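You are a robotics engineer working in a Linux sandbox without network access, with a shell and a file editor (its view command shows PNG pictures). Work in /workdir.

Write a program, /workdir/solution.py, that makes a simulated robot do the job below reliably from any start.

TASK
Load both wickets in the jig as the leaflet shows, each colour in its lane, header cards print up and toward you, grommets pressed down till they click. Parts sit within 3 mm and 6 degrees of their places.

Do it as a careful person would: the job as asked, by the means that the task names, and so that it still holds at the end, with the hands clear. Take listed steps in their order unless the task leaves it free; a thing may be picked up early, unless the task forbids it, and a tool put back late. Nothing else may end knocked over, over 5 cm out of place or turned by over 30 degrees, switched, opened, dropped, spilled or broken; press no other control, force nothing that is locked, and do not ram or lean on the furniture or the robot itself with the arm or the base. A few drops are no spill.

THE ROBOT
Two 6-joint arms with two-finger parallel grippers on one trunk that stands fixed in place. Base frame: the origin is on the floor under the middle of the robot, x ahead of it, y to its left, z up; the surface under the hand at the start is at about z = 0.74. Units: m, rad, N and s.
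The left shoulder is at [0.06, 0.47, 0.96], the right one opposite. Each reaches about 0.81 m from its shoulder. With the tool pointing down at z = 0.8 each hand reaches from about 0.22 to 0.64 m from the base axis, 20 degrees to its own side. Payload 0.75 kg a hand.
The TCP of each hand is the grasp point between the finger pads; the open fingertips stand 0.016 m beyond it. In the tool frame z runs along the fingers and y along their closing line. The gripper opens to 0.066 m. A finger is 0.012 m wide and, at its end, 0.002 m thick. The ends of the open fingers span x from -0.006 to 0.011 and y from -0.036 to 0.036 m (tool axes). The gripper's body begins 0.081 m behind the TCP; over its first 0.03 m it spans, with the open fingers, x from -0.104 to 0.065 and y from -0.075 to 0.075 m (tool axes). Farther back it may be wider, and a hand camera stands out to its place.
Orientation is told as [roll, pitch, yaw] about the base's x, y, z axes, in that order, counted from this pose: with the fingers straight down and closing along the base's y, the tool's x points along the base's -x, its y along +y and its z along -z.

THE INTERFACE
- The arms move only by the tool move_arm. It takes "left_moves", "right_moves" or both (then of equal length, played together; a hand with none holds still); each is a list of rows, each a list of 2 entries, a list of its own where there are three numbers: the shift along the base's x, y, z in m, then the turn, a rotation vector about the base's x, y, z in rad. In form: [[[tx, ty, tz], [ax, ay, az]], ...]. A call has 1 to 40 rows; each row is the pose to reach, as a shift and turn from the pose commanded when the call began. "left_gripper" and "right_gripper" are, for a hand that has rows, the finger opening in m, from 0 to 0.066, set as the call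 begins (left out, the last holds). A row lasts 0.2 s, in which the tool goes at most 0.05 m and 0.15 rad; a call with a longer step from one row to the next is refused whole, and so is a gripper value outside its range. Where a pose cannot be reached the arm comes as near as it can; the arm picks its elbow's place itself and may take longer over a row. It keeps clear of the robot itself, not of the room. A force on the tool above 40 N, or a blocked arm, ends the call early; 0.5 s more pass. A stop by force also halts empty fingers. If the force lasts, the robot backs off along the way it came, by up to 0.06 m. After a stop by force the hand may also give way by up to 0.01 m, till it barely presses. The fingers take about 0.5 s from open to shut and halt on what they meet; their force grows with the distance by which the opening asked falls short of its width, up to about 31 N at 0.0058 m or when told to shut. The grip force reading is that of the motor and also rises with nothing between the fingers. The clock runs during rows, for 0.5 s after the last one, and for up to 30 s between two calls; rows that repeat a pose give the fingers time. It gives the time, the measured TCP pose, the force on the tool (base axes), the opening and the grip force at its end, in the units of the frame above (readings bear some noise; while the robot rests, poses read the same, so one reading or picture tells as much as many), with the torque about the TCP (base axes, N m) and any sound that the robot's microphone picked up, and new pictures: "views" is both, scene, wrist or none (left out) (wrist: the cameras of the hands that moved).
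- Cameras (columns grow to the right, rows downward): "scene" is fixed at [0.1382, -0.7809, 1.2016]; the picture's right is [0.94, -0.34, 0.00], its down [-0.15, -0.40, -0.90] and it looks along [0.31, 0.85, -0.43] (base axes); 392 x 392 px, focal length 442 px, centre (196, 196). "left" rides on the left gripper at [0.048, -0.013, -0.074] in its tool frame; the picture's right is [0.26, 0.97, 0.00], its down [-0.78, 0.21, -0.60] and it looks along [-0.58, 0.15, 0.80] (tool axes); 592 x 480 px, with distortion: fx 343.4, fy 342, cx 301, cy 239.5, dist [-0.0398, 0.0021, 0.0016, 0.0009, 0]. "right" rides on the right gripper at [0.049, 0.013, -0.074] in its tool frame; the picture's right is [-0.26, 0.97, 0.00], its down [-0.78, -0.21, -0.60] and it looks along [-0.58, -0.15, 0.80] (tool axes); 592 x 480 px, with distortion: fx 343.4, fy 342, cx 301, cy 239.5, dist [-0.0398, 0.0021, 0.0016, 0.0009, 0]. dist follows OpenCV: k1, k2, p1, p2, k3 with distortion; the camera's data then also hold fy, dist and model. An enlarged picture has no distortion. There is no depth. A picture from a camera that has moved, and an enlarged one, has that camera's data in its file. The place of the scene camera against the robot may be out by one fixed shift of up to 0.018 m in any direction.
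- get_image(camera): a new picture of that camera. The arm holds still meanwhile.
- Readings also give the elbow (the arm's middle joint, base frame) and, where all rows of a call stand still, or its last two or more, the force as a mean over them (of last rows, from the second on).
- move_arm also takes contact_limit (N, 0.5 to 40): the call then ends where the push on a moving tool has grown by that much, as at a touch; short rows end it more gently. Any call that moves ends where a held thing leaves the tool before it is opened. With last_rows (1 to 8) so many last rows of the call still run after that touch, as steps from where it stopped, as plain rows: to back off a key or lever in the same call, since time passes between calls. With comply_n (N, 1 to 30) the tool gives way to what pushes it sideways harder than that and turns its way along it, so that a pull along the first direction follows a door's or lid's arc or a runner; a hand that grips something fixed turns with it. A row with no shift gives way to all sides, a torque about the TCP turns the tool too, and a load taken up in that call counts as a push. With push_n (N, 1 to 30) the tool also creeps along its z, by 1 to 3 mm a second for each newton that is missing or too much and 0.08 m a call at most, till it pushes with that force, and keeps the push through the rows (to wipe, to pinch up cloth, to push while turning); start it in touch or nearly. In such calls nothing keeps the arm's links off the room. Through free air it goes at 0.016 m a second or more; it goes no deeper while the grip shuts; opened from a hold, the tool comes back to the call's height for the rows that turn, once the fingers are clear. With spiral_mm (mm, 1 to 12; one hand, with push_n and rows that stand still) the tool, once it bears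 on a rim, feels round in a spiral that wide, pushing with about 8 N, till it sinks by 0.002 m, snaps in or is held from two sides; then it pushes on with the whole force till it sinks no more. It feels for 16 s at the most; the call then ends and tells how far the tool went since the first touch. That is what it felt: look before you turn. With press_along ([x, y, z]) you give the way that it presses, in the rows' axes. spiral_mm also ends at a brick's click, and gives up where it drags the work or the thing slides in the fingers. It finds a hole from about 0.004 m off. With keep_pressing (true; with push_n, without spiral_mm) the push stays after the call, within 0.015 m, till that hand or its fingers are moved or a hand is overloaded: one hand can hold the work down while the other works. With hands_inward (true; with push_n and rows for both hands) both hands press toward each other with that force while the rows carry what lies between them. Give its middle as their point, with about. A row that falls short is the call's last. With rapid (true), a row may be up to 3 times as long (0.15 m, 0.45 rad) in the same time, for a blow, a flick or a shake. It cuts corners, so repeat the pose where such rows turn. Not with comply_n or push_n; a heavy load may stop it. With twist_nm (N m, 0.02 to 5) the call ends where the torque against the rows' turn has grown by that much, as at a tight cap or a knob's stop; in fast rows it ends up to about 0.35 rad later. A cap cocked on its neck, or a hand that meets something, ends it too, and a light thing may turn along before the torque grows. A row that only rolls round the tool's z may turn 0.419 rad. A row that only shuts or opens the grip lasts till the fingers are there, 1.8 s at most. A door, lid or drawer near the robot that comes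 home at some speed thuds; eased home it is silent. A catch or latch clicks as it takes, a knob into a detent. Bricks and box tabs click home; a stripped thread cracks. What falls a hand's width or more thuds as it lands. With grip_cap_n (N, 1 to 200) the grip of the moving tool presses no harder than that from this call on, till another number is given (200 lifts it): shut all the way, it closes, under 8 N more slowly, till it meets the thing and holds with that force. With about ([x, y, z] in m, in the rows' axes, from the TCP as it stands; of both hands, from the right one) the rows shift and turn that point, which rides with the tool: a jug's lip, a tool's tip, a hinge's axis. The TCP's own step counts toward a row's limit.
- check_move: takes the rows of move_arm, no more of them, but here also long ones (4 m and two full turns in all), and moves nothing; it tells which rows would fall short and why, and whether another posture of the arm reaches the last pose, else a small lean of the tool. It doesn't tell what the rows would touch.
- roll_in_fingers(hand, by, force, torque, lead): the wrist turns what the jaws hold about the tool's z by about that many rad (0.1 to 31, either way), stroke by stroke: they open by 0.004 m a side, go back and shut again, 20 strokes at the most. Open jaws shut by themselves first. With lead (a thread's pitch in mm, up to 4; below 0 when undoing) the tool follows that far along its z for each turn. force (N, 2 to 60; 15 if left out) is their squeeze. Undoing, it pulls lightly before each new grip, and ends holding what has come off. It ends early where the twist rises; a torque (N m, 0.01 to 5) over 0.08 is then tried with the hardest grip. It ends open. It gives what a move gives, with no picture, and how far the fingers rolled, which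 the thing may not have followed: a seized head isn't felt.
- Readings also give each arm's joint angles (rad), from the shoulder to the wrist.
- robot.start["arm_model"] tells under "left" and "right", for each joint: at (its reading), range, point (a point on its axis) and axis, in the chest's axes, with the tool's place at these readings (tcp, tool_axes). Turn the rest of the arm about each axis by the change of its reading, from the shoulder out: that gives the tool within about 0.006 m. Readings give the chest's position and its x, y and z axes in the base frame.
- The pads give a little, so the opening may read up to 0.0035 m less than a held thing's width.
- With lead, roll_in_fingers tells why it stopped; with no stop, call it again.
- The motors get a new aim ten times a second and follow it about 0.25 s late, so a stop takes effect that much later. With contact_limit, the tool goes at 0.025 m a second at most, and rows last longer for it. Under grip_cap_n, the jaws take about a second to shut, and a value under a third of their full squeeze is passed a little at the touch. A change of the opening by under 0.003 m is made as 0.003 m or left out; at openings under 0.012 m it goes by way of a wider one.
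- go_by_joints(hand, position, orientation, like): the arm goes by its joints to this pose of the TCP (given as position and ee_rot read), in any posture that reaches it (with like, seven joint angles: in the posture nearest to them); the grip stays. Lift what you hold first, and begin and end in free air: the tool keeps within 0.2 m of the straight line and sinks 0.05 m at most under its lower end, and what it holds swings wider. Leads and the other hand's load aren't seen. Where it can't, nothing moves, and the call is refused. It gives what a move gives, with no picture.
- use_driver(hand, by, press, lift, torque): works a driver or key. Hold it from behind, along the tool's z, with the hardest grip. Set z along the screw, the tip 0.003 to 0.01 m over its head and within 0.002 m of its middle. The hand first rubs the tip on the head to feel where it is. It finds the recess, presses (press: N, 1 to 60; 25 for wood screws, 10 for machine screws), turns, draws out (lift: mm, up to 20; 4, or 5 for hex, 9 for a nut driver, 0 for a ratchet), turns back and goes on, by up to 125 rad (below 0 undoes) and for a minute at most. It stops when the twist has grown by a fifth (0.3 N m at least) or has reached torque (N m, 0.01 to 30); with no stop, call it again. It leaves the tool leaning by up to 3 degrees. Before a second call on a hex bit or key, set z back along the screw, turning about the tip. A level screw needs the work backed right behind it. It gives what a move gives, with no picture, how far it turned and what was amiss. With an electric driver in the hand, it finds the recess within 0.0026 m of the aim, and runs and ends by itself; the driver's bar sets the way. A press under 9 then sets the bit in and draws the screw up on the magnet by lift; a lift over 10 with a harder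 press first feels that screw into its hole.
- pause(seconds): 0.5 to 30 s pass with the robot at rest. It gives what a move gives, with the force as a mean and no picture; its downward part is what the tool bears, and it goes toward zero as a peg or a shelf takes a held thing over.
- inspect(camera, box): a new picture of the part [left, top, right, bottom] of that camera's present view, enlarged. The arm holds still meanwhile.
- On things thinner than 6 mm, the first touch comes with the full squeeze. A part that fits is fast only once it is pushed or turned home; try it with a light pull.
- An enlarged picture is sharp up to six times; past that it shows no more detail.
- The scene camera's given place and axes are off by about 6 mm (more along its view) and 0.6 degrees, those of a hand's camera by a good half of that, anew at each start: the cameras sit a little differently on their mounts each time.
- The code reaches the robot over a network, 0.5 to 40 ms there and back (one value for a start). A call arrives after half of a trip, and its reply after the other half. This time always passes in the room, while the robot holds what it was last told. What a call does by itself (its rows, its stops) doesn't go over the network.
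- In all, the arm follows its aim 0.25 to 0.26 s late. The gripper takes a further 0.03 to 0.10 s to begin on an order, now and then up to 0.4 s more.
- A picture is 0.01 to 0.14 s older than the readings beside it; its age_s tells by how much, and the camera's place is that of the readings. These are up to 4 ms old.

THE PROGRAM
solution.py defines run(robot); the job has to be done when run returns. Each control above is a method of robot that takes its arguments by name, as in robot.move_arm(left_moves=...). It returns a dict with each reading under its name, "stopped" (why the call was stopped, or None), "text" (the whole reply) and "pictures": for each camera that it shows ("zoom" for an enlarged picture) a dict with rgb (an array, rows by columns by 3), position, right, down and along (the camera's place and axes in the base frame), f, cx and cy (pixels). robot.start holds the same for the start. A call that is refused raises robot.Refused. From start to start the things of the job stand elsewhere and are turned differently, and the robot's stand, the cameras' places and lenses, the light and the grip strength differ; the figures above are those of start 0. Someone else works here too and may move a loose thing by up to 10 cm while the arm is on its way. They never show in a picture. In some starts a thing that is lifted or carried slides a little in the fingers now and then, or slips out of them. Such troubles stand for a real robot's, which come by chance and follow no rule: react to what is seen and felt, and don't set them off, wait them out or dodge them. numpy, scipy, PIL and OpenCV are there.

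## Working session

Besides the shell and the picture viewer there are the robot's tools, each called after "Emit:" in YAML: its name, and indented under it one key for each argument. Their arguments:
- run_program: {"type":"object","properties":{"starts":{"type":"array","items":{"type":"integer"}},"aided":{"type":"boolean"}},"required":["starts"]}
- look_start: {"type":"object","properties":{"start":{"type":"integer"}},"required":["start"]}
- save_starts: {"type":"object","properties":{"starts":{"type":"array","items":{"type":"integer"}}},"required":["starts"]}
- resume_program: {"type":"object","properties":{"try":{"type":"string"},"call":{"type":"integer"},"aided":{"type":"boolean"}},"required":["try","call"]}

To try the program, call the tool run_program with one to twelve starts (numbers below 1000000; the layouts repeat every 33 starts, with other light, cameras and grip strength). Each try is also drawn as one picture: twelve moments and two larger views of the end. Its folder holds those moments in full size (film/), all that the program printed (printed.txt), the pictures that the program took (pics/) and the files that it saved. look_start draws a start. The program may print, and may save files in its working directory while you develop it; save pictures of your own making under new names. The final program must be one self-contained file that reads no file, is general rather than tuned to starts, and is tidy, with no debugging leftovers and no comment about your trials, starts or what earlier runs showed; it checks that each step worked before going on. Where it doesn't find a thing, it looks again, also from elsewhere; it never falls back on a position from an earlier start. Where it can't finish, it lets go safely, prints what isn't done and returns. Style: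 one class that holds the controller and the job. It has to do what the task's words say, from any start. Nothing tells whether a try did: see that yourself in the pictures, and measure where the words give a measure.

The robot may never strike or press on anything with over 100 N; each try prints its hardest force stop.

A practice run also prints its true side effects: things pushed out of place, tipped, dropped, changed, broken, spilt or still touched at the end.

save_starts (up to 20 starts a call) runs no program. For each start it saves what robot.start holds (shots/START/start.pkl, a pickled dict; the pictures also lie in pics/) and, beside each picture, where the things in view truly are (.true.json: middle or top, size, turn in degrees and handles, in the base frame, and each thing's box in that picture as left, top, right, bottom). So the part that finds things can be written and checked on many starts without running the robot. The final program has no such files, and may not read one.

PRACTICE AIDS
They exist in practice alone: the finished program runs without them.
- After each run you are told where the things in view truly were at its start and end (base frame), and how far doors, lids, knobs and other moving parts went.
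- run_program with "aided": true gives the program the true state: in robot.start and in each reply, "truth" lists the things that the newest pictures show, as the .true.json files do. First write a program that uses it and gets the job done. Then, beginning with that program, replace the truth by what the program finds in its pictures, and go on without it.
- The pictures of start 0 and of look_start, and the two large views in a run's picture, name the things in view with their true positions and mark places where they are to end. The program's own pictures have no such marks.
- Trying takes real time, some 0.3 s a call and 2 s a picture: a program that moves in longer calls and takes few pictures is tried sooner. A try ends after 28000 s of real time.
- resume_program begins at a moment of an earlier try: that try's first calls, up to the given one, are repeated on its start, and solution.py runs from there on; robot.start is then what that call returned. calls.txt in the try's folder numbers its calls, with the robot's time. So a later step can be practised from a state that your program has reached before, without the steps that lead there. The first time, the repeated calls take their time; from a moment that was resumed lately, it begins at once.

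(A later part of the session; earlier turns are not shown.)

```bash
cd /workdir; sed -n 520,1000p dev/core.py
```

```text
    def rise(self, arm, height, stride=0.008, opening=None):
        """Moves the tool straight up, or down."""
        self.glide(arm, raised(self.tool(arm), height), stride, opening)

    def nod(self, arm, height):
        """Lifts or lowers the tool by the shoulder alone, whose friction then can't throw it off sideways."""
        before, step = self.lead(arm.q, arm.ways), np.zeros(6)
        step[1] = height / self.jacobian(arm, arm.q)[2, 1]
        arm.ways[1] = np.sign(step[1])
        self.follow(arm, [arm.command + step + self.lead(arm.q, arm.ways) - before] * 2, 0.008)

    def miss(self, arm, pose, point):
        """The shift of a point that rides with the tool, and the turn, still needed to reach a tool pose."""
        tool = self.tool(arm)
        return np.append(apply(pose, point) - apply(tool, point), twist(pose @ inverse(tool))[3:])

    def settle(self, arm, pose, point=TIP):
        """Brings the tool to within a few millimetres of a pose in free air."""
        for attempt in range(7):
            miss = self.miss(arm, pose, point)
            if length(miss[:3]) < 0.0025 + 0.0003 * attempt and length(miss[3:]) < 0.02:
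                return
            if attempt == 3:
                self.anchor(arm)
            self.glide(arm, pose)
        raise Trouble(f"the {arm.side} arm stays off its aim")

    def correction(self, arm, pose, point):
        """A step of the joints with little friction against a point's level miss, at the price of a slight lean."""
        light, weights, step = [0, 3, 4, 5], np.array([1, 1, 0, 0.02, 0.02, 0.1]), np.zeros(6)
        miss = self.miss(arm, pose, point).reshape(2, 3) @ arm.base[:3, :3]
        jacobian = self.jacobian(arm, arm.q, point)[:, light]
        step[light] = np.linalg.lstsq(jacobian * weights[:, None], miss.ravel() * weights, None)[0]
        arm.ways = np.where(abs(step) > 0.0003, np.sign(step), arm.ways)
        return 0.7 * np.clip(step, -0.02, 0.02)

    def trim(self, arm, pose, point, tolerance, attempts=12):
        """Takes out a point's level miss."""
        for attempt in range(attempts):
            if length(self.miss(arm, pose, point)[:2]) < tolerance * (1 + attempt / 12):
                return
            self.follow(arm, [arm.command + self.correction(arm, pose, point)] * 2)

    def sink(self, arm, pose, point, stride=0.002):
        """Lowers the tool till a point is at a pose's height. False if it stays above."""
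        for _ in range(3):
            if self.miss(arm, pose, point)[2] < -0.001:
                self.rise(arm, self.miss(arm, pose, point)[2], stride)
        return self.miss(arm, pose, point)[2] > -0.002

    def approach(self, arm, pose, point, tolerance):
        """Comes down on a pose in small steps, so that all joints are under way and a point is on its line."""
        self.settle(arm, raised(pose, 0.008), point)
        for height, slack in ((0.004, 1.6), (0, 1)):
            self.rise(arm, min(self.miss(arm, pose, point)[2] + height, -0.001), 0.002)
            self.trim(arm, pose, point, slack * tolerance)

    def relax(self, arm):
        """Takes back the command to where the arm is, so that it no longer pushes."""
        arm.ways = np.zeros(6)
        self.follow(arm, [arm.q + self.lead(arm.q, arm.ways)] * 2, 0.01)

    def set_fingers(self, arm, opening, squeeze=200):
        self.follow(arm, [arm.command] * 3, opening=opening, grip_cap_n=squeeze)

    # ---------------------------------------------------------------- collisions

    def of_kind(self, *kinds):
        return [thing for thing in self.things if thing.kind in kinds]

    def solids(self, without=()):
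        """The solids of all known things but the given ones."""
        return solids_of(thing for thing in self.things if not any(thing is other for other in without))

    def loaded(self):
        """The solids of the parts that are in their places."""
        return solids_of(thing for thing in self.things if thing.placed)

    @staticmethod
    def hand_spheres(opening):
        """Spheres (x, y, z, radius) that cover the gripper, in the tool frame."""
        spheres = []
        for rise in (0.001, 0.004, 0.009, 0.015, 0.023, 0.033, 0.046, 0.062, 0.080):
            z = TIP[2] - rise
            front, rear, inner, outer = (np.interp(-z, -FINGER[:, 0], column) for column in FINGER[:, 1:].T)
            radius = (outer - inner) / 2
            for x, side in product(np.linspace(front + radius, rear - radius, 3), (1, -1)):
                spheres.append((x, side * (opening / 2 + inner + radius), z, radius))
        spheres += [(x, y, -0.096, 0.020) for x, y in grid((-0.014, 0.014), np.linspace(-0.061, 0.061, 7))]
        spheres += [(0.054, y, -0.083, 0.016) for y in (-0.015, 0, 0.015)] + [(0.035, 0, -0.09, 0.01)]
        spheres += [(x, y, -0.118, 0.025) for x, y in grid((-0.085, -0.06), (-0.008, 0.008))]
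        spheres += [(0, 0, z, 0.042) for z in (-0.135, -0.17, -0.205)]
        return np.array(spheres)

    @staticmethod
    def part_spheres(kind, pose):
        """Spheres that cover a part at this pose."""
        low, high = BOXES[kind]
        radius = (high - low).min() / 2
        spots = [np.linspace(a + radius, b - radius, 1 + int(np.ceil((b - a - 2 * radius) / 0.012 - 1e-6)))
                 for a, b in zip(low, high)]
        centres = apply(pose, grid(*spots))
        return np.column_stack([centres, np.full(len(centres), radius)])

    @staticmethod
    def clearance(poses, spheres, solids, floor=0.0):
        """The least gap between the spheres, carried by each pose, and the solids or the floor."""
        centres = apply(poses.astype(np.float32), spheres[:, :3])
        gap = centres[..., 2] - floor
        bounds = corners([centres.reshape(-1, 3).min(0), centres.reshape(-1, 3).max(0)])
        for solid in solids.astype(np.float32):
            if (bounds @ solid[:, :3].T + solid[:, 3]).min(0).max() < 0.07:
                gap = np.minimum(gap, np.maximum.reduce([centres @ plane[:3] + plane[3] for plane in solid]))
        return (gap - spheres[:, 3]).min(-1)

    def travel(self, arm, goal, opening=None):
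        """Goes through free air to these joint readings, rising as far as the way needs."""
        spheres = self.hand_spheres(max(arm.opening, opening or 0))
        if arm.held:
            spheres = np.vstack([spheres, self.part_spheres(arm.held.kind, arm.grip)])
        solids = self.solids(without=[arm.held])
        ends = self.tool(arm, np.array([arm.q, goal]))
        best = None
        for height in (0, 0.06, 0.09, 0.12, 0.15, 0.18, 0.22, 0.26):
            lifted = frame(np.outer(np.maximum(height - ends[:, 2, 3], 0), (0, 0, 1))) @ ends
            high = [q if np.allclose(pose, end) else self.joints_for(arm, pose)[0]
                    for q, pose, end in zip((arm.q, goal), lifted, ends)]
            gap = self.clearance(self.tool(arm, np.linspace(*high, 40)), spheres, solids).min()
            if best is None or gap > best[0] + 0.002:
                best = gap, high
            if gap > 0.025:
                break
        route = [arm.q, *best[1], goal]
        route = [q for last, q in zip(route, route[1:]) if abs(q - last).max() > 1e-6] + [goal]
        self.follow(arm, self.commands(arm, route), 0.025 if arm.held else 0.045, opening)

    def park(self, arm):
        """Takes an arm out of the way, high on its own side."""
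        pose = arm.base @ frame((0.27, arm.outward * 0.52, TABLE_Z + 0.26)) @ DOWN
        goal = self.joints_for(arm, pose)[0]
        if abs(goal - arm.q).max() > 0.15:
            self.travel(arm, goal)

    def take_turn(self, arm):
        """Parks the other arm, so that this one has the table to itself."""
        for other in self.arms:
            if other is not arm:
                self.park(other)
        self.active = arm

    # ---------------------------------------------------------------- pictures

    def look(self, arm):
        """A rectified picture from the hand's camera, with what is needed to measure in it."""
        self.follow(arm, [arm.command], views="wrist")
        picture = self.reply["pictures"][arm.side]
        image = cv2.remap(np.float32(picture["rgb"]), *arm.rectify, cv2.INTER_CUBIC, borderMode=cv2.BORDER_REPLICATE)
        view = Record(arm=arm, q=arm.q, opening=arm.opening, image=cv2.GaussianBlur(image, (0, 0), 0.7),
                      focal=arm.focal, centre=arm.centre, camera=self.tool(arm) @ arm.mount, masked=False)
        self.mask_fingers(view)
        return view

    @staticmethod
    def mask_fingers(view):
        """Notes which pixels of a view show the room, not the fingers."""
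        fingers = np.array([planes(block) for block in finger_blocks(view.opening)])
        view.free = cv2.erode(np.float32(~silhouette(view, view.arm.mount, fingers)), np.ones((9, 9)), borderValue=0)

    def mask_known(self, view):
        """Blanks out the leaflet and the edges of all known things in a view, lest they pass for a lost thing."""
        solids, view.masked = self.solids(), True
        leaflet = silhouette(view, view.camera, solids_of(self.of_kind("leaflet")))
        view.free *= cv2.erode(np.float32(~leaflet), np.ones((15, 15)))
        for thing in self.things:
            points = self.visible_edges(view, thing.kind, thing.pose, solids, 2)[0]
            for column, row in project(view, apply(inverse(view.camera) @ thing.pose, points)):
                cv2.circle(view.free, (round(column), round(row)), 2, 0, -1)

    def learn_table_colour(self, view):
        """Takes the commonest near-grey colour on the table as the camera's white balance."""
        arm = view.arm
        spots = apply(arm.base, grid(np.arange(0.22, 0.6, 0.004), np.arange(-0.4, 0.5, 0.004), [TABLE_Z]))
        shades = np.log(values_at(view, view.image, spots)[values_at(view, view.free, spots) > 0.9] + 4)
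        tints = shades[:, [0, 2]] - shades[:, 1:2]
        counts, reds, blues = np.histogram2d(*tints.T, np.arange(-0.2, 0.14, 0.01))
        red, blue = np.unravel_index(cv2.GaussianBlur(counts, (0, 0), 1.5).argmax(), counts.shape)
        common = length(tints - (reds[red] + 0.005, blues[blue] + 0.005)) < 0.035
        arm.table_colour = np.percentile(shades[common], 60, axis=0).astype(np.float32)

    @staticmethod
    def tints(view):
        """Each pixel's colour against the table's, as in COLOURS."""
        red, green, blue = cv2.split(np.log(np.maximum(view.image, 0) + 4) - view.arm.table_colour)
        return red - green, blue - green, green

    def likeness(self, view, kind):
        """How well each pixel has the thing's colour, from -1 to 1; 0 where the fingers are."""
        (red, blue, green), (want_red, want_blue, darkest) = self.tints(view), COLOURS[kind]
        strength = float(np.hypot(want_red, want_blue))
        along, across = (red * want_red + blue * want_blue) / strength, (red * want_blue - blue * want_red) / strength
        glare = np.clip((view.image.min(-1) - 190) / 50, 0, 1) * (kind in WADS)
        miss = np.maximum(0.55 * strength * (1 - glare) - along, 0) + np.maximum(along - 1.3 * strength - 0.05, 0)
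        miss = (miss / 0.06) ** 2 + (across / (0.1 if darkest > 0 else 0.05 + 0.12 * strength) / (1 + glare)) ** 2
        miss += (np.minimum(green - darkest, 0) / 0.1) ** 2
        return (2 * np.exp(-miss / 2) - 1) * view.free

    @staticmethod
    def edge_field(image, free):
        """Per pixel, the direction of any edge as a doubled-angle vector of length up to 1."""
        dx, dy = (cv2.Sobel(image, cv2.CV_32F, *order, scale=1 / 8) for order in ((1, 0), (0, 1)))
        xx, yy, xy = ((a * b) @ np.ones(3, np.float32) for a, b in ((dx, dx), (dy, dy), (dx, dy)))
        return np.dstack([xx - yy, 2 * xy]) * (free / (xx + yy + 60))[..., None]

    # ---------------------------------------------------------------- measuring

    @staticmethod
    def visible_edges(view, kind, pose, solids, spacing):
        """Points on a thing's visible edges, about spacing pixels apart, and the edges' directions."""
        eye = view.camera[:3, 3]
        local_eye = apply(inverse(pose), eye)
        points, directions = [np.zeros((0, 3))], [np.zeros((0, 3))]
        for start, end in outline(kind, local_eye):
            span, distance = length(end - start), length((start + end) / 2 - local_eye)
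            slant = np.sqrt(max(1 - ((end - start) @ ((start + end) / 2 - local_eye) / span / distance) ** 2, 0))
            count = max(1, int(span * slant / distance * view.focal / spacing))
            points.append(start + np.outer((np.arange(count) + 0.5) / count, end - start))
            directions.append(np.tile((end - start) / span, (count, 1)))
        points, directions = np.vstack(points), np.vstack(directions)
        seen = ~hidden(eye, apply(pose, points), solids)
        return points[seen], directions[seen]

    def locate(self, kind, guess, views, spread, pivot=None, without=()):
        """Fits a thing's edges to the views.

        spread holds the six standard deviations of the guess along and about the pivot's axes.
        The result tells the pose, the share of visible edge points that met an edge (support),
        their number, the share of the top that has the right colour, and the fit's information.
        """
        pivot = guess @ frame(BOXES[kind].mean(0)) if pivot is None else pivot
        spread, seat = np.asarray(spread, float), inverse(pivot) @ guess
        solids = self.solids(without) if kind != "fingers" else np.zeros((0, 6, 4))
        clues = [self.clues(view, kind, guess, solids) for view in views]
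        shifts = self.random.normal(size=(1500, 6)) * spread
        shifts[0] = 0
        for blur, scatter in ((6, 0.3), (3, 0.12), (2, 0.05), (1.2, 0)):
            poses = pivot @ frame(shifts[:, :3], shifts[:, 3:]) @ seat
            score = sum(self.agreement(clue, poses, blur) for clue in clues)
            score = score / max(score.max(), 1e-6) - 0.004 * ((shifts / spread) ** 2).sum(1)
            best = shifts[np.argsort(-score)[:40]]
            shifts = np.repeat(best, 20, 0)
            shifts += self.random.normal(size=shifts.shape) * spread * scatter
            shifts[::20] = best
        starts = (best[0], best[12], np.zeros(6))
        fits = [self.refine(kind, clues, pivot, seat, shift, spread, solids) for shift in starts]
        return max(fits, key=lambda fit: fit.merit)

    def clues(self, view, kind, pose, solids):
        """What one view offers for finding a thing near this pose."""
        eye, (low, high) = view.camera[:3, 3], BOXES.get(kind, (0, 0))
        free = view.free if kind != "fingers" else cv2.erode(np.ones_like(view.free), np.ones((9, 9)), borderValue=0)
        points, directions = self.visible_edges(view, kind, pose, solids, 12)
        clue = Record(view=view, free=free, points=points, directions=directions, colour=None)
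        if kind == "wicket":  # the glints along the wire would pass for its edges
            clue.view = Record(**vars(view))
            clue.view.image = cv2.morphologyEx(view.image, cv2.MORPH_OPEN, np.ones((5, 5)))
        if kind == "wicket" and not view.arm.held and (view.masked or pose[2, 2] < 0.7):
            # Dropped wire is known by being thin.
            size = 2 * int(3 * LEG_RADIUS * view.focal / length(middle_of(kind, pose) - eye)) + 3
            clue.thin = view.image - cv2.medianBlur(np.uint8(np.clip(view.image, 0, 255)), size)
            contrast = cv2.blur(clue.thin ** 2 @ np.ones(3, np.float32), (3, 3))
            clue.colour = (contrast - 60) / (contrast + 60) * free
            face = np.vstack([grid([0], [LEG_Y, -LEG_Y], np.linspace(0.008, 0.078, 10)),
                              grid([0], np.linspace(-0.012, 0.012, 5), [LEG_RADIUS])])
        elif kind in COLOURS and kind != "leaflet" and view.arm.table_colour is not None:
            inset = np.linspace(0.2, 0.8, 4) if kind == "grommet" else np.linspace(0.06, 0.94, 6)
            clue.colour, face = self.likeness(view, kind), low + grid(inset, inset, [1]) * (high - low)
        if clue.colour is not None:
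            clue.face = face[~hidden(eye, apply(pose, face), solids)]
            clue.colour = clue.colour if len(clue.face) else None
        clue.field = self.edge_field(clue.view.image, free)
        return clue

    @staticmethod
    def agreement(clue, poses, blur):
        """How well a view's edges and colours agree with each of the poses."""
        if not len(clue.points):
            return np.zeros(len(poses))
        poses = (inverse(clue.view.camera) @ poses).astype(np.float32)
        pixels = project(clue.view, apply(poses, clue.points))
        du, dv = np.moveaxis(project(clue.view, apply(poses, clue.points + 0.001 * clue.directions)) - pixels, -1, 0)
        field = sample(cv2.GaussianBlur(clue.field, (0, 0), blur), pixels)
        match = (field[..., 0] * (dv * dv - du * du) - field[..., 1] * 2 * du * dv) / (du * du + dv * dv + 1e-9)
        score = match.sum(1) * (1 + blur / 2)
        if clue.colour is not None:
            face = project(clue.view, apply(poses, clue.face))
            colour = sample(cv2.GaussianBlur(clue.colour, (0, 0), blur / 2), face)
            score += 0.4 * len(clue.points) * colour.mean(1)
        return score

    def refine(self, kind, clues, pivot, seat, shift, spread, solids):
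        """Draws a pose onto the nearest edges by robust least squares."""
        pose = pivot @ frame(shift[:3], shift[3:]) @ seat
        edges = [self.visible_edges(clue.view, kind, pose, solids, 5) for clue in clues]
        for reach in (5, 3, 2, 2):
            moved = pivot @ frame(shift[:3], shift[3:])
            found = [self.edge_offsets(clue, moved @ seat, *edge, moved[:3, 3], reach)
                     for clue, edge in zip(clues, edges)]
            slopes, offsets, weights = (np.concatenate(column) for column in zip(*found))
            slopes = (slopes.reshape(-1, 2, 3) @ pivot[:3, :3]).reshape(-1, 6)
            step = np.zeros(6)
            for _ in range(5):
                weighted = slopes.T * weights / (1 + ((slopes @ step - offsets) / (0.25 * reach)) ** 2)
                information = weighted @ slopes
                step = np.linalg.solve(information + np.diag(spread ** -2), weighted @ offsets - shift / spread ** 2)
            shift = shift + step
        pose = pivot @ frame(shift[:3], shift[3:]) @ seat
        colours = [values_at(clue.view, clue.colour, apply(pose, clue.face))
                   for clue in clues if clue.colour is not None]
        colours = np.concatenate(colours + [[]])
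        met = (weights > 0) & (abs(slopes @ step - offsets) < 1)
        support = met.sum() / max(len(met), 1)
        colour = np.mean(colours[colours != 0] > 0) if colours.any() else 1.0
        if kind == "wicket" and colours.any():  # its edges are faint, so its thinness counts as much
            support = (support + colour ** 2) / 2
        return Record(pose=pose, support=support, count=len(met), merit=(2 * support - 1) * len(met), pivot=moved,
                      colour=colour, shown=np.sum(colours > 0) / max(len(colours), 1), information=information)

    @staticmethod
    def edge_offsets(clue, pose, points, directions, centre, reach):
        """For edge points in view: how their pixels move with the pose, and the way to the picture's edge."""
        view = clue.view
        local = apply(inverse(view.camera) @ pose, points)
        pixels = project(view, local)
        along = project(view, apply(inverse(view.camera) @ pose, points + 1e-4 * directions)) - pixels
        normals = along[:, ::-1] * (1, -1) / (length(along)[:, None] + 1e-12)
        steps = np.arange(-reach - 1, reach + 1.1, 0.5)
        lines = pixels[:, None] + normals[:, None] * steps[:, None]
        seen = (local[:, 2] > 0.02) & (sample(clue.free, lines).min(1) > 0.5) if len(points) else []
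        if not np.any(seen):
            return np.zeros((0, 6)), np.zeros(0), np.zeros(0)
        profile = sample(view.image, lines[seen])
        strength = length(profile[:, 2:] - profile[:, :-2])
        before, at, after = strength[:, :-2], strength[:, 1:-1], strength[:, 2:]
        peaks = at * (at >= before) * (at > after) * np.exp(-0.5 * (steps[2:-2] / reach) ** 2)
        best = np.arange(len(peaks)), peaks.argmax(1)
        bend = np.minimum(before[best] - 2 * at[best] + after[best], -1e-6)
        offsets = steps[2:-2][best[1]] + np.clip(0.25 * (before[best] - after[best]) / bend, -0.5, 0.5)
        weights = np.clip((at[best] - 4) / 12, 0, 1) * (peaks[best] > 0)
        local, normals = local[seen], normals[seen]
        slope = np.column_stack([normals, -(normals * local[:, :2]).sum(1) / local[:, 2]]) * view.focal / local[:, 2:]
        slope = slope @ view.camera[:3, :3].T
        return np.hstack([slope, np.cross(apply(pose, points[seen]) - centre, slope)]), offsets, weights

    def candidates(self, kind, views, area, height, most, without=()):
        """Level poses, best first, at which a thing's colour and size show in the area (low and high x, y)."""
        box = BOXES[kind] * ((0.06, 1, 0) if kind == "leaflet" else 1)  # the leaflet is known by its foot
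        cell = 0.002 if kind == "grommet" else 0.003
        xs, ys = (np.arange(low, high, cell) for low, high in np.transpose(area))
        spots = grid(xs, ys, [height + box[1, 2]])
        solids = self.solids(without)
        total, seen = np.zeros((2, len(xs), len(ys)), np.float32)
        coarse = grid(xs[::3], ys[::3], [height + box[1, 2]])
        for view in views:
            local = apply(inverse(view.camera), spots)
            pixels = project(view, local).reshape(len(xs), len(ys), 2)
            clear = np.float32(~hidden(view.camera[:3, 3], coarse, solids)).reshape(len(xs[::3]), -1)
            weight = cv2.resize(clear, (len(ys), len(xs))) * ((0.35 / length(local)) ** 3).reshape(total.shape)
            total += weight * sample(self.likeness(view, kind), pixels)
            seen += weight * sample(view.free, pixels)
        evidence = total / (seen + 0.05)
        half, rim = (box[1, :2] - box[0, :2]) / 2, 0.007
        size = int(np.ceil((length(half) + rim) / cell))
        offsets = grid(np.arange(-size, size + 1) * cell, np.arange(-size, size + 1) * cell, [0])
        best, turn = np.full((2,) + total.shape, -9.0)
        for angle in [0] if kind == "grommet" else np.radians(np.arange(-90, 90, 4)):
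            outside = (abs(apply(spin(2, -angle), offsets)[:, :2]) - half).max(1).reshape(2 * size + 1, -1)
            inner, outer = outside < 0, (outside > 0.001) & (outside < rim)
            kernel = np.float32(0.6 * inner / inner.sum() - 0.4 * outer / outer.sum())
            score = cv2.filter2D(evidence, -1, kernel, borderType=cv2.BORDER_CONSTANT)
            turn[score > best], best = angle, np.maximum(best, score)
        poses, spots = [], spots.reshape(total.shape + (3,))
        while len(poses) < most and best.max() > 0.2:
            peak = np.unravel_index(best.argmax(), best.shape)
            pose = frame(spots[peak], (0, 0, turn[peak]))
            poses.append(pose @ frame(-np.append(box[:, :2].mean(0), box[1, 2])))
            best[(abs((spots - spots[peak]) @ pose[:3, :2]) < 1.5 * half).all(-1)] = -9
        return poses

    # ---------------------------------------------------------------- calibration

    def viewpoint(self, arm, target, distance, yaw, lean):
        """Joint readings that aim the camera at a point, with the hand as near to this yaw and lean as can be."""
        yaws, leans = grid(np.radians(np.arange(-180, 180, 10)), np.radians(np.arange(-50, 51, 5))).T
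        aimed = frame(-apply(arm.mount, (0, -0.05 * distance, distance)))
        poses = frame(target) @ spin(2, yaws) @ spin(1, -leans) @ DOWN @ aimed
        q, room = self.joints_for(arm, poses)
        usable = np.flatnonzero((room > 0.02) & (poses[:, 2, 3] > 0.11))
        if len(usable):
            usable = usable[self.clearance(poses[usable], self.hand_spheres(OPEN), self.solids()) > 0.025]
        if not len(usable):
            return None
        return q[usable[np.argmin((wrap(yaws - yaw) ** 2 + (3 * (leans - lean)) ** 2)[usable])]]

    def look_at(self, arm, target, distance, yaw, lean):
        """A view of a point, or None where the arm can't get one."""
        for farther in (0, 0.05, 0.1, 0.2):
            q = self.viewpoint(arm, target, distance + farther, yaw, lean)
            if q is not None:
                self.take_turn(arm)
                self.travel(arm, q, None if arm.held else OPEN)
                return self.look(arm)
        return None

    def note_sighting(self, view, kind, fit):
        """Keeps the camera pose that a fit to the jig or the fingers implies, and calibrates anew."""
        seen = inverse(view.camera) @ fit.pivot
        lever = np.eye(6)
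        lever[:3, 3:] = np.cross(np.eye(3), -inverse(seen)[:3, 3])
        floor = lever @ np.diag(np.repeat([0.0002, 0.0005], 3) ** 2) @ lever.T
        doubt = np.linalg.inv(fit.information + np.eye(6)) + floor
        view.arm.sightings.append(Record(q=view.q, of_jig=kind == "jig", seen=seen, seat=inverse(fit.pose) @ fit.pivot,
                                         weight=np.linalg.cholesky(np.linalg.inv(doubt)).T))
        self.calibrate(view.arm)
        view.camera = self.tool(view.arm, view.q) @ view.arm.mount
        self.mask_fingers(view)

    def calibrate(self, arm):
        """Fits the arm's place, its joint offsets and its camera's mount to all its sightings."""
        q, of_jig, seen, seat, weight = (np.array([getattr(sighting, key) for sighting in arm.sightings])
                                         for key in ("q", "of_jig", "seen", "seat", "weight"))
        doubts = np.array([1, 1, 0.005, 0.002, 0.002, 1] + [0.025] * 6 + [0.004] * 3 + [0.01] * 3)
        expected = np.append(twist(arm.base) * (1, 1, 0, 0, 0, 1) - (0, 0, TABLE_Z, 0, 0, 0), np.zeros(12))

        def adopt(values):
            arm.base, arm.offsets = frame(values[:3], values[3:6]), values[6:12]
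            arm.mount = arm.given_mount @ frame(values[12:15], values[15:])

        def residuals(values):
            adopt(values)
            cameras = np.where(of_jig[:, None, None], self.tool(arm, q), np.eye(4)) @ arm.mount
            errors = np.einsum("nij,nj->ni", weight, twist(inverse(cameras @ seen) @ seat))
            errors /= (1 + (errors ** 2).sum(1, keepdims=True) / 36) ** 0.25
            return np.append(errors, (values - expected) / doubts)

        start = np.concatenate([twist(arm.base), arm.offsets, twist(inverse(arm.given_mount) @ arm.mount)])
        adopt(least_squares(residuals, start, x_scale=1e-3, max_nfev=30).x)

    def find_jig(self, arm):
        """Looks for the jig with an arm that isn't calibrated yet, and ties the arm to the jig's frame."""
        known = self.of_kind("jig")
        middle = np.array((-0.07, 0, 0) if known else (0.44, 0.04, 0))
        for x, y, yaw in ((0, 0, 0), (0, 0.1, 0.3), (0, -0.12, -0.3), (0.06, 0, -0.6 * arm.outward)):
            view = self.look_at(arm, middle + (x, y, 0), 0.40, yaw, -0.3)
            if view is None:
                continue
            self.learn_table_colour(view)
            if not arm.sightings:
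                tool = self.tool(arm, view.q)
                fit = self.locate("fingers", tool, [view], [0.003] * 3 + [0.008] * 3, tool @ frame(TIP))
                if fit.support < 0.6:
                    continue
                self.note_sighting(view, "fingers", fit)
            area = [middle[:2] - 0.35, middle[:2] + 0.35]
            for guess in [np.eye(4)] if known else self.candidates("jig", [view], area, 0, 1):
                fit = self.locate("jig", guess, [view], (0.012, 0.012, 0.012, 0.03, 0.03, 0.05), without=known)
                if fit.support > 0.7 and fit.count > 80 and abs(heading(fit.pose)) < 0.6:
                    change = inverse(fit.pose)
                    arm.base, view.camera = change @ arm.base, change @ view.camera
                    fit.pivot, fit.pose = change @ fit.pivot, np.eye(4)
                    self.note_sighting(view, "jig", fit)
                    if not known:
                        self.add("jig", np.eye(4))
                        for other in self.arms:
                            other.base = arm.base
                    return view
        raise Trouble("the jig wasn't found")

    def sight_jig(self, view, doubt):
        """Adds a view's sight of the jig to the calibration; doubt is how far (m) it may be from its place."""
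        spread = np.array([1, 1, 0.7, 2, 2, 3]) * doubt
```

```bash
cd /workdir; sed -n 1000,1420p dev/core.py
```

```text
        spread = np.array([1, 1, 0.7, 2, 2, 3]) * doubt
        fit = self.locate("jig", np.eye(4), [view], spread, without=self.of_kind("jig"))
        if fit.support > 0.6 and fit.count > 60:
            self.note_sighting(view, "jig", fit)
            return True
        return False

    def prepare_arm(self, arm):
        """Calibrates an arm on views of the jig from many sides. Returns the views."""
        views, sighted = [self.find_jig(arm)], 1
        for x, y, distance, yaw, lean in JIG_VIEWS:
            target = (x, y * arm.outward, JIG_TOP)
            view = self.look_at(arm, target, distance, np.radians(yaw) * arm.outward, np.radians(lean))
            if view and self.sight_jig(view, 0.008 if sighted < 4 else 0.003):
                views.append(view)
                sighted += 1
            if sighted == 9:
                break
        if sighted < 6:
            raise Trouble(f"the {arm.side} arm couldn't be calibrated")
        for view in views:
            view.camera = self.tool(arm, view.q) @ arm.mount
        return views

    def overview(self, arm):
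        """Views of this arm's half of the table."""
        spots = apply(arm.base, [(x, y * arm.outward + 0.03, TABLE_Z) for x, y in TABLE_VIEWS])
        views = [self.look_at(arm, spot, 0.38, 0, -0.35) for spot in spots]
        return [view for view in views if view]

    # ---------------------------------------------------------------- survey

    def best_views(self, kind, pose, views):
        """The three views that show a thing best: the nearer and the more complete, the better."""
        def exposure(view):
            points = self.visible_edges(view, kind, pose, solids[:0], 12)[0]
            local = apply(inverse(view.camera) @ pose, points)
            shown = sample(view.free, project(view, local)[None])[0] * (local[:, 2] > 0.02)
            return np.mean(shown * ~hidden(view.camera[:3, 3], apply(pose, points), solids)) ** 3 / length(local).mean()

        solids = self.solids()
        return sorted(views, key=exposure, reverse=True)[:3]

    def fit_resting(self, kind, guess, views, doubt, without=()):
        """Fits a thing that may be off its guess by doubt (m) along the table, but hardly in height or tilt."""
        points = apply(guess, corners(BOXES[kind]))
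        reach = min(length((points - points.mean(0))[:, :2]).max(), 0.12)
        turn = {"grommet": 1e-4, "wicket": 0.03}.get(kind, doubt / reach) if guess[2, 2] > 0.7 else doubt / reach
        tilt = 0.02 if kind == "wicket" else 0.005
        rise = 0.0005 if kind in CARDS and guess[2, 3] > JIG_TOP - 0.004 else 0.0015  # heights are surest on the jig
        return self.locate(kind, guess, views, (doubt, doubt, rise, tilt, tilt, turn), frame(points.mean(0)), without)

    def fit_anyhow(self, kind, guess, views, doubt, without=()):
        """Fits a thing whose ends may be off its guess by doubt (m) in any direction."""
        half = np.ptp(BOXES[kind], axis=0) / 2
        turns = (0.1, 0.1, 1e-4) if kind == "grommet" else doubt / np.sqrt(half @ half - half ** 2)
        return self.locate(kind, guess, views, (doubt, doubt, doubt, *turns), without=without)

    def recognise(self, kind, guess, views, fitter, doubt):
        """Fits a thing, either way round, to the views that show it best. None unless it fits well."""
        views, middle = self.best_views(kind, guess, views), frame(BOXES[kind].mean(0))
        ways = [guess, guess @ middle @ spin(2, np.pi) @ inverse(middle)][:1 + (kind in FLAT)]
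        fit = max((fitter(kind, way, views, doubt) for way in ways), key=lambda fit: fit.merit)
        shown = fit.colour > 0.4 and fit.shown >= {"wicket": 0.45, "grommet": 0.15}.get(kind, 0)
        return fit if fit.support > 0.5 and fit.count > 20 and shown and not self.taken(kind, fit.pose) else None

    @staticmethod
    def is_plainly_grommet(kind, fit):
        """Whether its colour vouches for a grommet, whose edges are faint when it lies on its side."""
        return kind == "grommet" and fit.shown > 0.6

    def taken(self, kind, pose):
        """Whether a thing at this pose would have its middle in a known thing. A wicket has room for other things."""
        spots = [(apply(inverse(thing.pose), middle_of(kind, pose)), BOXES[thing.kind]) for thing in self.things
                 if (thing.kind == "wicket") == (kind == "wicket")]
        return any((spot > low).all() and (spot < high).all() for spot, (low, high) in spots)

    def covers(self, kind, pose):
        """Whether a thing at this pose would lie over or under a known one of its kind."""
        spots = [apply(inverse(thing.pose), middle_of(kind, pose)) for thing in self.of_kind(kind)]
        return any(((spot > BOXES[kind][0]) & (spot < BOXES[kind][1]))[:2].all() for spot in spots)

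    def add(self, kind, pose, astray=False):
        """Notes a thing; astray tells that it no longer lies where it did at the start."""
        self.things.append(Record(kind=kind, pose=pose, astray=astray, blank=False, placed=False, snapped=False))
        return self.things[-1]

    def forget(self, thing):
        """Strikes a thing that isn't where it was; a wicket may have gone together with its holder."""
        self.last_seen = middle_of(thing.kind, thing.pose) * (1, 1, 0)
        gone = [thing] + [holder for holder in self.of_kind("holder")
                          if thing.kind == "wicket" and length(holder.pose[:3, 3] - thing.pose[:3, 3]) < 0.01]
        self.things = [other for other in self.things if not any(other is item for item in gone)]

    def lose(self, arm):
        """Notes that the held part has slipped out, and may have knocked a wicket."""
        self.forget(arm.held)
        arm.held = None
        for lane in self.lanes:
            lane.views = []

    def missing(self):
        """The kinds of which too few things are known."""
        return [kind for kind, count in COUNTS.items() if len(self.of_kind(kind)) < count]

    def find_leaflet(self, views):
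        """Adds the leaflet if it shows: its foot gives its line, and its sides its place on that line."""
        kind, solids, fits = "leaflet", self.solids(), []
        for guess in self.candidates(kind, views, BEHIND_JIG, 0, 3):
            if abs(heading(guess)) < 0.6:
                pose = self.fit_resting(kind, guess, self.best_views(kind, guess, views), 0.012).pose
                poses = pose @ frame(grid([0], np.arange(-0.22, 0.22, 0.002), [0]))
                scores = sum(self.agreement(self.clues(view, kind, pose, solids), poses, 2) for view in views)
                fit = self.recognise(kind, poses[scores.argmax()], views, self.fit_resting, 0.004)
                fits += [(scores.max(), fit.pose)] if fit else []
        if fits:
            self.add(kind, max(fits, key=lambda fit: fit[0])[1])

    def survey(self, views, area, kinds):
        """Adds the things of these kinds that lie level in the area, on the table or on a card rest."""
        for kind in filter(COLOURS.get, kinds):
            guesses = [guess for height in ((REST_TOP, 0) if kind in CARDS else (0,))
                       for guess in self.candidates(kind, views, area, height, COUNTS[kind] + 2)
                       if not self.taken(kind, guess)]
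            fits = [self.recognise(kind, guess, views, self.fit_resting, 0.004) for guess in guesses]
            for fit in sorted(filter(None, fits), key=lambda fit: -fit.merit):
                if kind in self.missing() and not self.covers(kind, fit.pose):
                    card = self.add(kind, fit.pose)
                    if kind == "backing" and card.pose[2, 3] > REST_TOP / 2 and len(self.of_kind("rest")) < 2:
                        self.add("rest", card.pose @ frame((-0.03, 0, -REST_TOP)))

    def check_holders(self):
        """Takes a close look for a missing wicket at each holder that isn't known to have one."""
        for holder in self.of_kind("holder"):
            guess = raised(holder.pose, SLOT_FLOOR)
            if "wicket" in self.missing() and not self.taken("wicket", guess):
                wicket = self.add("wicket", guess)
                middle, yaw = middle_of("wicket", guess), wrap(2 * heading(guess)) / 2
                view = self.look_at(self.nearest_arm(middle), middle, 0.22, yaw, -0.2)
                if not (view and self.measure(wicket, view, 0.002)):
                    self.things.pop()

    def dropped(self, kind, seat, spots, relief):
        """The poses in which a part comes to rest on a relief when it is let down at each x, y and yaw."""
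        seat = frame(-middle_of(kind, seat)) @ seat
        spheres = np.float32(self.part_spheres(kind, seat))
        tips = np.cross(spheres[:, :3] / np.maximum(abs(spheres[:, :3]).max(0), 0.02) ** 2, (0, 0, 1))
        poses = frame(spots * (1, 1, 0), spots * (0, 0, 1))
        for step in np.geomspace(0.008, 0.0002, 22):  # the side that bears is raised till the middle lies lowest
            centres = apply(np.float32(poses), spheres[:, :3])
            needs = sample(relief.heights, (centres[..., 1::-1] - relief.corner[::-1]) / relief.cell) - centres[..., 2]
            poses = poses @ frame(turn=step * tips)[needs.argmax(1)]
        poses[:, 2, 3] = needs.max(1) + spheres[0, 3]
        return poses @ seat

    def likely_poses(self, kind, seat, views, area, relief):
        """The few distinct poses of a dropped part in the area that agree best with the views."""
        alike = solids_of(thing for thing in self.things if kind in COLOURS and thing.kind in COLOURS
                          and length(np.subtract(COLOURS[thing.kind], COLOURS[kind])[:2]) < 0.2)
        clues = [self.clues(view, kind, frame(view.camera[:3, 3] * (1, 1, 0) + (0.1, 0, 0)) @ seat, alike[:0])
                 for view in views]
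        for clue in clues:
            if kind == "wicket":
                clue.field = self.edge_field(1.5 * clue.thin, clue.free)
            if clue.colour is not None:
                clue.colour[silhouette(clue.view, clue.view.camera, alike) & (clue.colour > 0)] = 0
        size = np.ptp(BOXES[kind], axis=0).max()
        count = 15000 + int(6e5 * np.ptp(area, axis=0).prod())
        spots = self.random.uniform([*area[0], -np.pi], [*area[1], np.pi], (count, 3))
        for blur, keep, scatter in ((6, 1000, 0.004), (4, 400, 0.002), (2.5, 400, 0)):
            poses = [self.dropped(kind, seat, some, relief) for some in np.array_split(spots, 1 + len(spots) // 10000)]
            scores = np.concatenate([sum(self.agreement(clue, some, blur) for clue in clues) for some in poses])
            best = np.argsort(-scores)[:keep]
            poses, spots = np.concatenate(poses)[best], np.repeat(spots[best], 15, 0)
            spots += self.random.normal(size=spots.shape) * scatter * np.array([1, 1, 2 / size])
        distinct = []
        while len(poses) and len(distinct) < 3:
            distinct.append(poses[0])
            poses = poses[length(middle_of(kind, poses) - middle_of(kind, poses[0])) > 0.012]
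        return distinct

    def best_fit(self, kind, views, area):
        """The best fit, or None, of a thing that lies anyhow in the area.

        It may be in its place or stuck on the way there, lie on the table or on others, or be propped on the legs.
        """
        guesses = [place.pose for place in self.places if place.kind == kind and not place.thing][:1]
        if guesses:
            poses = wedged(guesses[0]) if kind == "wicket" else hanging(kind, guesses[0])
            clues = [self.clues(view, kind, guesses[0], solids_of([])) for view in views]
            guesses.append(poses[sum(self.agreement(clue, poses, 3) for clue in clues).argmax()])
        solids = self.solids(without=self.of_kind("wicket", "leaflet"))
        props = [planes(apply(wicket.pose, corners(PROP))) for wicket in self.of_kind("wicket")
                 if kind in FLAT and (abs(wicket.pose[:2, 3] - area.mean(0)) < np.ptp(area, axis=0) / 2 + 0.1).all()]
        for seat, bearers in product(seats(kind), [solids, [*solids, *props]] if props else [solids]):
            guesses += self.likely_poses(kind, seat, views, area, relief_of(bearers, area))
        fits = filter(None, (self.recognise(kind, guess, views, self.fit_anyhow, 0.003) for guess in guesses))
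        return max(fits, key=lambda fit: fit.merit, default=None)

    def look_round(self, point, distance, turn):
        """Views of a point from three sides, with the known things blanked out."""
        arm = self.nearest_arm(point)
        views = [self.look_at(arm, point, distance, yaw + turn, lean)
                 for yaw, lean in ((-0.8, -0.3), (0, -0.55), (0.8, -0.3))]
        views = [view for view in views if view]
        for view in views:
            self.mask_known(view)
        return views

    def gather(self, kind, views, area):
        """Adds a missing thing that shows in the views, if a closer look bears it out."""
        fit = self.best_fit(kind, views, area)
        if fit:
            middle = middle_of(kind, fit.pose)
            views = self.look_round(middle, 0.16 + 0.5 * np.ptp(BOXES[kind], axis=0).max(), 0.3)
            fit = views and self.best_fit(kind, views, middle[:2] + [[-0.03], [0.03]])
        if fit and (fit.support > 0.65 or self.is_plainly_grommet(kind, fit)):
            self.add(kind, self.let_down(kind, fit, views) if kind in FLAT else fit.pose, astray=True)

    def let_down(self, kind, fit, views):
        """A flat part's pose at rest on what lies under it, unless the given free fit is far from that or better."""
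        middle = middle_of(kind, fit.pose)[:2]
        relief = relief_of(self.solids(without=self.of_kind("wicket", "leaflet")), [middle, middle])
        guess = self.dropped(kind, seats(kind)[0], np.append(middle, heading(fit.pose))[None], relief)[0]
        resting = self.fit_resting(kind, guess, views, 0.002)
        near = length(middle_of(kind, resting.pose) - middle_of(kind, fit.pose)) < 0.01
        alike = near and resting.pose[:3, 2] @ fit.pose[:3, 2] > np.cos(0.26)
        return resting.pose if alike and resting.support > fit.support - 0.2 else fit.pose

    def nearest_arm(self, point):
        return min(self.arms, key=lambda arm: length(apply(arm.base, arm.shoulder) - point))

    def search(self):
        """Looks for the missing things: where one was last seen, also from close by, then over the whole table."""
        patches = apply(self.arms[0].base, grid((0.32, 0.57), np.arange(-0.46, 0.6, 0.21), [TABLE_Z]))
        patches = [(patch, 0.34) for patch in patches[np.argsort(length(patches - self.last_seen))]]
        for turn, (patch, distance) in product((0, 0.6), [(self.last_seen, 0.34), (self.last_seen, 0.18), *patches]):
            if not self.missing() or not self.patience:
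                return
            self.patience -= 1
            views, area = self.look_round(patch, distance, turn), patch[:2] + distance * np.array([[-0.41], [0.41]])
            for kind in self.missing() if views else ():
                if kind == "wicket":
                    self.check_holders()
                if kind in self.missing():
                    self.gather(kind, views, area)
                if kind != "grommet" and kind in self.missing():
                    self.survey(views, area, [kind])

    # ---------------------------------------------------------------- planning

    @staticmethod
    def ways(kind):
        """The turns under which a part stays the same."""
        return spin(2, np.radians(np.arange(0, 360, {"grommet": 15, "wicket": 180}.get(kind, 360))))

    def holds(self, kind):
        """The ways to hold a part: tool poses in its frame, widths, costs and whether the camera faces the holes."""
        leans, around = np.radians(np.arange(-50, 51, 5)), np.radians(np.arange(0, 360, 15))
        if kind == "grommet":
            rows = grid([0], [0], [0.0065], around, leans, [0.014], [0])
        elif kind == "wicket":
            leans = np.radians(np.r_[-150:-110:10, -110:111:5, 120:151:10])
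            rows = np.vstack([grid([0], [0], [0.052, 0.07], [0, np.pi], leans, [0.036], [0]),
                              grid([0], [LEG_Y, -LEG_Y], [0.052, 0.07], around, leans, [0.004], [1.5])])
        else:
            middle = BOXES[kind][:, 0].mean()
            along = [0.004] if kind == "header" else np.arange(-0.06, 0.061, 0.015)
            height = 0.004 if kind in WADS else -0.002
            rows = grid(middle + np.array(along), [0], [height], [0, np.pi], leans, [0.056], [0])
            rows[:, 6] = ((rows[:, 0] - middle) / 0.035) ** 2
            if kind == "header":
                rows = np.vstack([rows, grid([middle], [0], [-0.002], [np.pi / 2, -np.pi / 2], leans, [0.042], [2])])
            rows[:, 2] += 0.005 * abs(np.sin(rows[:, 4]))
        yaws, leans, widths, costs = rows[:, 3:].T
        pinch = TIP - (0, 0, 0.002 * (kind == "wicket"))
        poses = frame(rows[:, :3]) @ spin(2, yaws) @ spin(1, -leans) @ DOWN @ frame(-pinch)
        if kind == "wicket":  # a camera in its plane measures it badly
            costs = costs + 4 * np.exp(-(apply(poses, EYE)[:, 0] / 0.025) ** 2)
        own = np.array([planes(block) for block in blocks(kind)])
        usable = self.room_for_hand(poses, widths, own, floor=-1) > 0.001
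        return Record(poses=poses[usable], widths=widths[usable], costs=costs[usable],
                      facing=((yaws == 0) | (kind not in FLAT))[usable])

    def makeshift_holds(self, thing):
        """More ways to hold a part as it lies, good enough to take it out into the open.

        A flat part on a slant may be taken with upright fingers, too, and a grommet from any side like a ball.
        """
        if thing.kind == "grommet":
            yaws, leans, rolls = np.radians(grid(np.arange(0, 360, 15), np.arange(-45, 46, 15), (-20, 0, 20))).T
            tools = frame(middle_of(thing.kind, thing.pose)) @ spin(2, yaws) @ spin(1, -leans) @ spin(0, rolls)
            poses = inverse(thing.pose) @ tools @ DOWN @ frame((0, 0, 0.002) - TIP)
            widths = np.round(0.012 * abs(poses[:, 2, 1]) + 0.014 * length(poses[:, :2, 1]), 3)
            clear = self.room_for_hand(thing.pose @ poses, widths, self.loaded(), floor=-1) > 0.001
            costs = 500 * abs(widths - 0.014) + 3 * abs(rolls) + LAST_RESORT * ~clear
            return Record(poses=poses, widths=widths, costs=costs)
        holds = self.holds(thing.kind)
        if thing.kind == "wicket":
            return holds
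        roll = np.arctan2(*thing.pose[2, 1:3])
        level = spin(0, -roll) @ frame((0, 0, -BOXES[thing.kind][1, 1] * abs(np.sin(roll))))
        return Record(poses=np.concatenate([holds.poses, level @ holds.poses]), costs=np.tile(holds.costs, 2),
                      widths=np.append(holds.widths, holds.widths * np.cos(roll)))

    @staticmethod
    def gape(width):
        """The opening with which the fingers pass a part of this width."""
        return min(width + 0.012, OPEN) if width else 0.0

    def room_for_hand(self, poses, widths, solids, floor=0.0, shut=False):
        """The clearance of the hand at each pose, its fingers opened to pass these widths, or shut on them."""
        gaps = np.zeros(len(poses))
        for width in np.unique(widths):
            alike, opening = widths == width, width if shut else self.gape(width)
            gaps[alike] = self.clearance(poses[alike], self.hand_spheres(opening), solids, floor)
        return gaps

    def strain(self, arm, kind, poses, holds, solids=None, care=0.6, most_lean=MOST_LEAN):
        """The cost of each hold (columns) on a part at each pose (rows); infinite where it can't be had.

        care is the weight of the tool's lean.
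        """
        tools = poses[:, None] @ holds.poses
        q, room = self.joints_for(arm, tools)
        leans = np.arccos(np.clip(-tools[..., 2, 2], -1, 1))
        costs = 0.02 / (abs(room) + 0.02) + 0.05 * q[..., 5] ** 2 + 0.4 / q[..., 2] ** 4
        costs += care * (leans ** 2 + 6 * leans ** 4)
        costs += sum(2 * np.exp(-(length(q - shunned) / 0.25) ** 2) for shunned in arm.shunned)
        costs[(room <= 0) | (leans > most_lean)] = np.inf
        if solids is not None:
            rows, columns = np.nonzero(costs < np.inf)
            tools, widths = tools[rows, columns], holds.widths[columns]
            bottoms = apply(poses, corners(BOXES[kind]))[rows, :, 2].min(-1)
            tips = apply(tools, finger_blocks(0)[0])[..., 2].min(-1)
            tools[:, 2, 3] += np.maximum(bottoms + 0.0015 - tips, 0)
            gaps = np.minimum(*(self.room_for_hand(raised(tools, rise), widths, solids) for rise in (0, 0.02)))
            reachable = self.joints_for(arm, raised(tools, 0.06))[1] > -0.1
            tightness = 0.0005 / (np.maximum(gaps, 0) + 0.0005) - 2000 * np.minimum(gaps, 0)
            costs[rows, columns] += np.where((gaps > -0.003) & reachable, tightness, np.inf)
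        return costs

    @staticmethod
    def standoff(poses, openings, solids):
        """How far the tool must rise from each pose till its fingertips, so far apart, clear what is under them."""
        tips = finger_blocks(0)[:2, ::2] + np.multiply.outer(openings, [[(0, 0.5, 0)], [(0, -0.5, 0)]])
        tips = apply(poses, tips.reshape(-1, 8, 3))
        return (ground(tips, solids) - tips[..., 2]).max(-1)

    def overreach(self, kind, poses, widths, solids):
        """How far each tool pose must be raised lest the fingers shut on a thing under a card as well; mostly zero."""
        wide, narrow = (self.standoff(poses, widths + play, solids) + 0.0015 for play in (0.01, -0.003))
        return np.where((narrow > np.maximum(wide + 0.002, 0)) & (widths > 0) & (kind in CARDS), narrow, 0)

    def pick_costs(self, arm, thing, holds, solids):
        """The cost of each hold on a part where it lies.

        A stray one may be hidden from the camera, lie on a stack, or be so near a leg that a finger would shut on that.
        """
        costs = holds.costs + self.strain(arm, thing.kind, thing.pose[None], holds, solids)[0]
        if thing.astray:
            tools = thing.pose @ holds.poses
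            legs = solids_of(wicket for wicket in self.of_kind("wicket") if wicket is not thing)
            costs += 3 * hidden(middle_of(thing.kind, thing.pose), apply(raised(tools, 0.03), EYE), solids)
            costs += FLUSH * (self.overreach(thing.kind, tools, holds.widths, solids) > 0)
            costs[self.room_for_hand(tools, holds.widths, legs, floor=-1, shut=True) < 0.001] = np.inf
        return costs

    def grasp_for(self, thing, holds, solids):
        """The cheapest of the holds on a part where it lies, with either arm."""
        costs = [self.pick_costs(arm, thing, holds, solids) for arm in self.arms]
        arm, hold = np.unravel_index(np.argmin(costs), np.shape(costs))
        return Record(cost=np.min(costs), arm=self.arms[arm], thing=thing,
                      hold=holds.poses[hold], width=holds.widths[hold])

    def spots(self, kind, seat, solids):
        """Free spots on the table or the jig where a part can be put down so, and costs for the cramped ones."""
        spots = self.random.uniform((0.2, -0.3, -np.pi), (0.55, 0.4, np.pi), (12000, 3))
        poses = frame(apply(self.arms[0].base, spots * (1, 1, 0)) * (1, 1, 0), spots * (0, 0, 1))
        footing = apply(poses, np.clip(apply(seat, corners(BOXES[kind])), -0.04, 0.04))
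        on_jig = ((footing > BOXES["jig"][0]) & (footing < BOXES["jig"][1]))[..., :2].all((1, 2))
        poses[on_jig, 2, 3] = JIG_TOP
        spheres = self.part_spheres(kind, seat)
        gaps = self.clearance(poses, spheres, solids, floor=-1)
        if on_jig.any():
            gaps[on_jig] = self.clearance(poses[on_jig], spheres, solids[1:], floor=-1)
        free = np.flatnonzero(gaps > 0.008)[:1500]
        return poses[free] @ seat, 0.01 / gaps[free]

    def plan(self, thing, place, later=None):
        """The cheapest way to take a part to its place, straight or by a spot where it is put down first.

        With later, the solids that will be there when the part is due, it is only put down for now.
        """
        kind, holds, now = thing.kind, self.holds(thing.kind), self.solids(without=[thing])
        then = now if later is None else np.concatenate([now, later])
        ways, care, routes, picks, sets = self.ways(kind), 3 if kind == "grommet" else 1.4, [], {}, {}
        for arm in self.arms:
            ends = self.strain(arm, kind, place.pose @ ways, holds, then, care) + np.where(holds.facing, 0, np.inf)
            picks[arm.side] = self.pick_costs(arm, thing, holds, now)
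            sets[arm.side] = holds.costs + ends.min(0)
            costs = picks[arm.side] + ends + (0 if later is None else np.inf)
            way, hold = np.unravel_index(costs.argmin(), costs.shape)
            routes.append(Record(cost=costs.min(), arm=arm, hold=hold, way=ways[way], spot=None))
        if min(route.cost for route in routes) > DETOUR + 1:
            spots, cramped = self.spots(kind, seats(kind)[0], then)
            for giver, taker in product(self.arms if len(spots) else [], repeat=2):
                chosen = np.arange(len(spots))
                for obstacles in (None, then):
                    first, second = (self.via(arm, kind, spots[chosen], holds, costs[arm.side], obstacles)
                                     for arm, costs in ((giver, picks), (taker, sets)))
                    costs = first.min(1) + second.min(1) + cramped[chosen]
                    costs += length(spots[chosen, :3, 3] - thing.pose[:3, 3])
                    best = np.argsort(costs)[:80]
                    chosen = chosen[best]
                hold = first[best[0]].argmin()
                routes.append(Record(cost=costs[best[0]] + DETOUR, arm=giver, hold=hold, spot=spots[chosen[0]]))
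        route = min(routes, key=lambda route: route.cost)
        route.thing, route.width, route.hold = thing, holds.widths[route.hold], holds.poses[route.hold]
        return route
```

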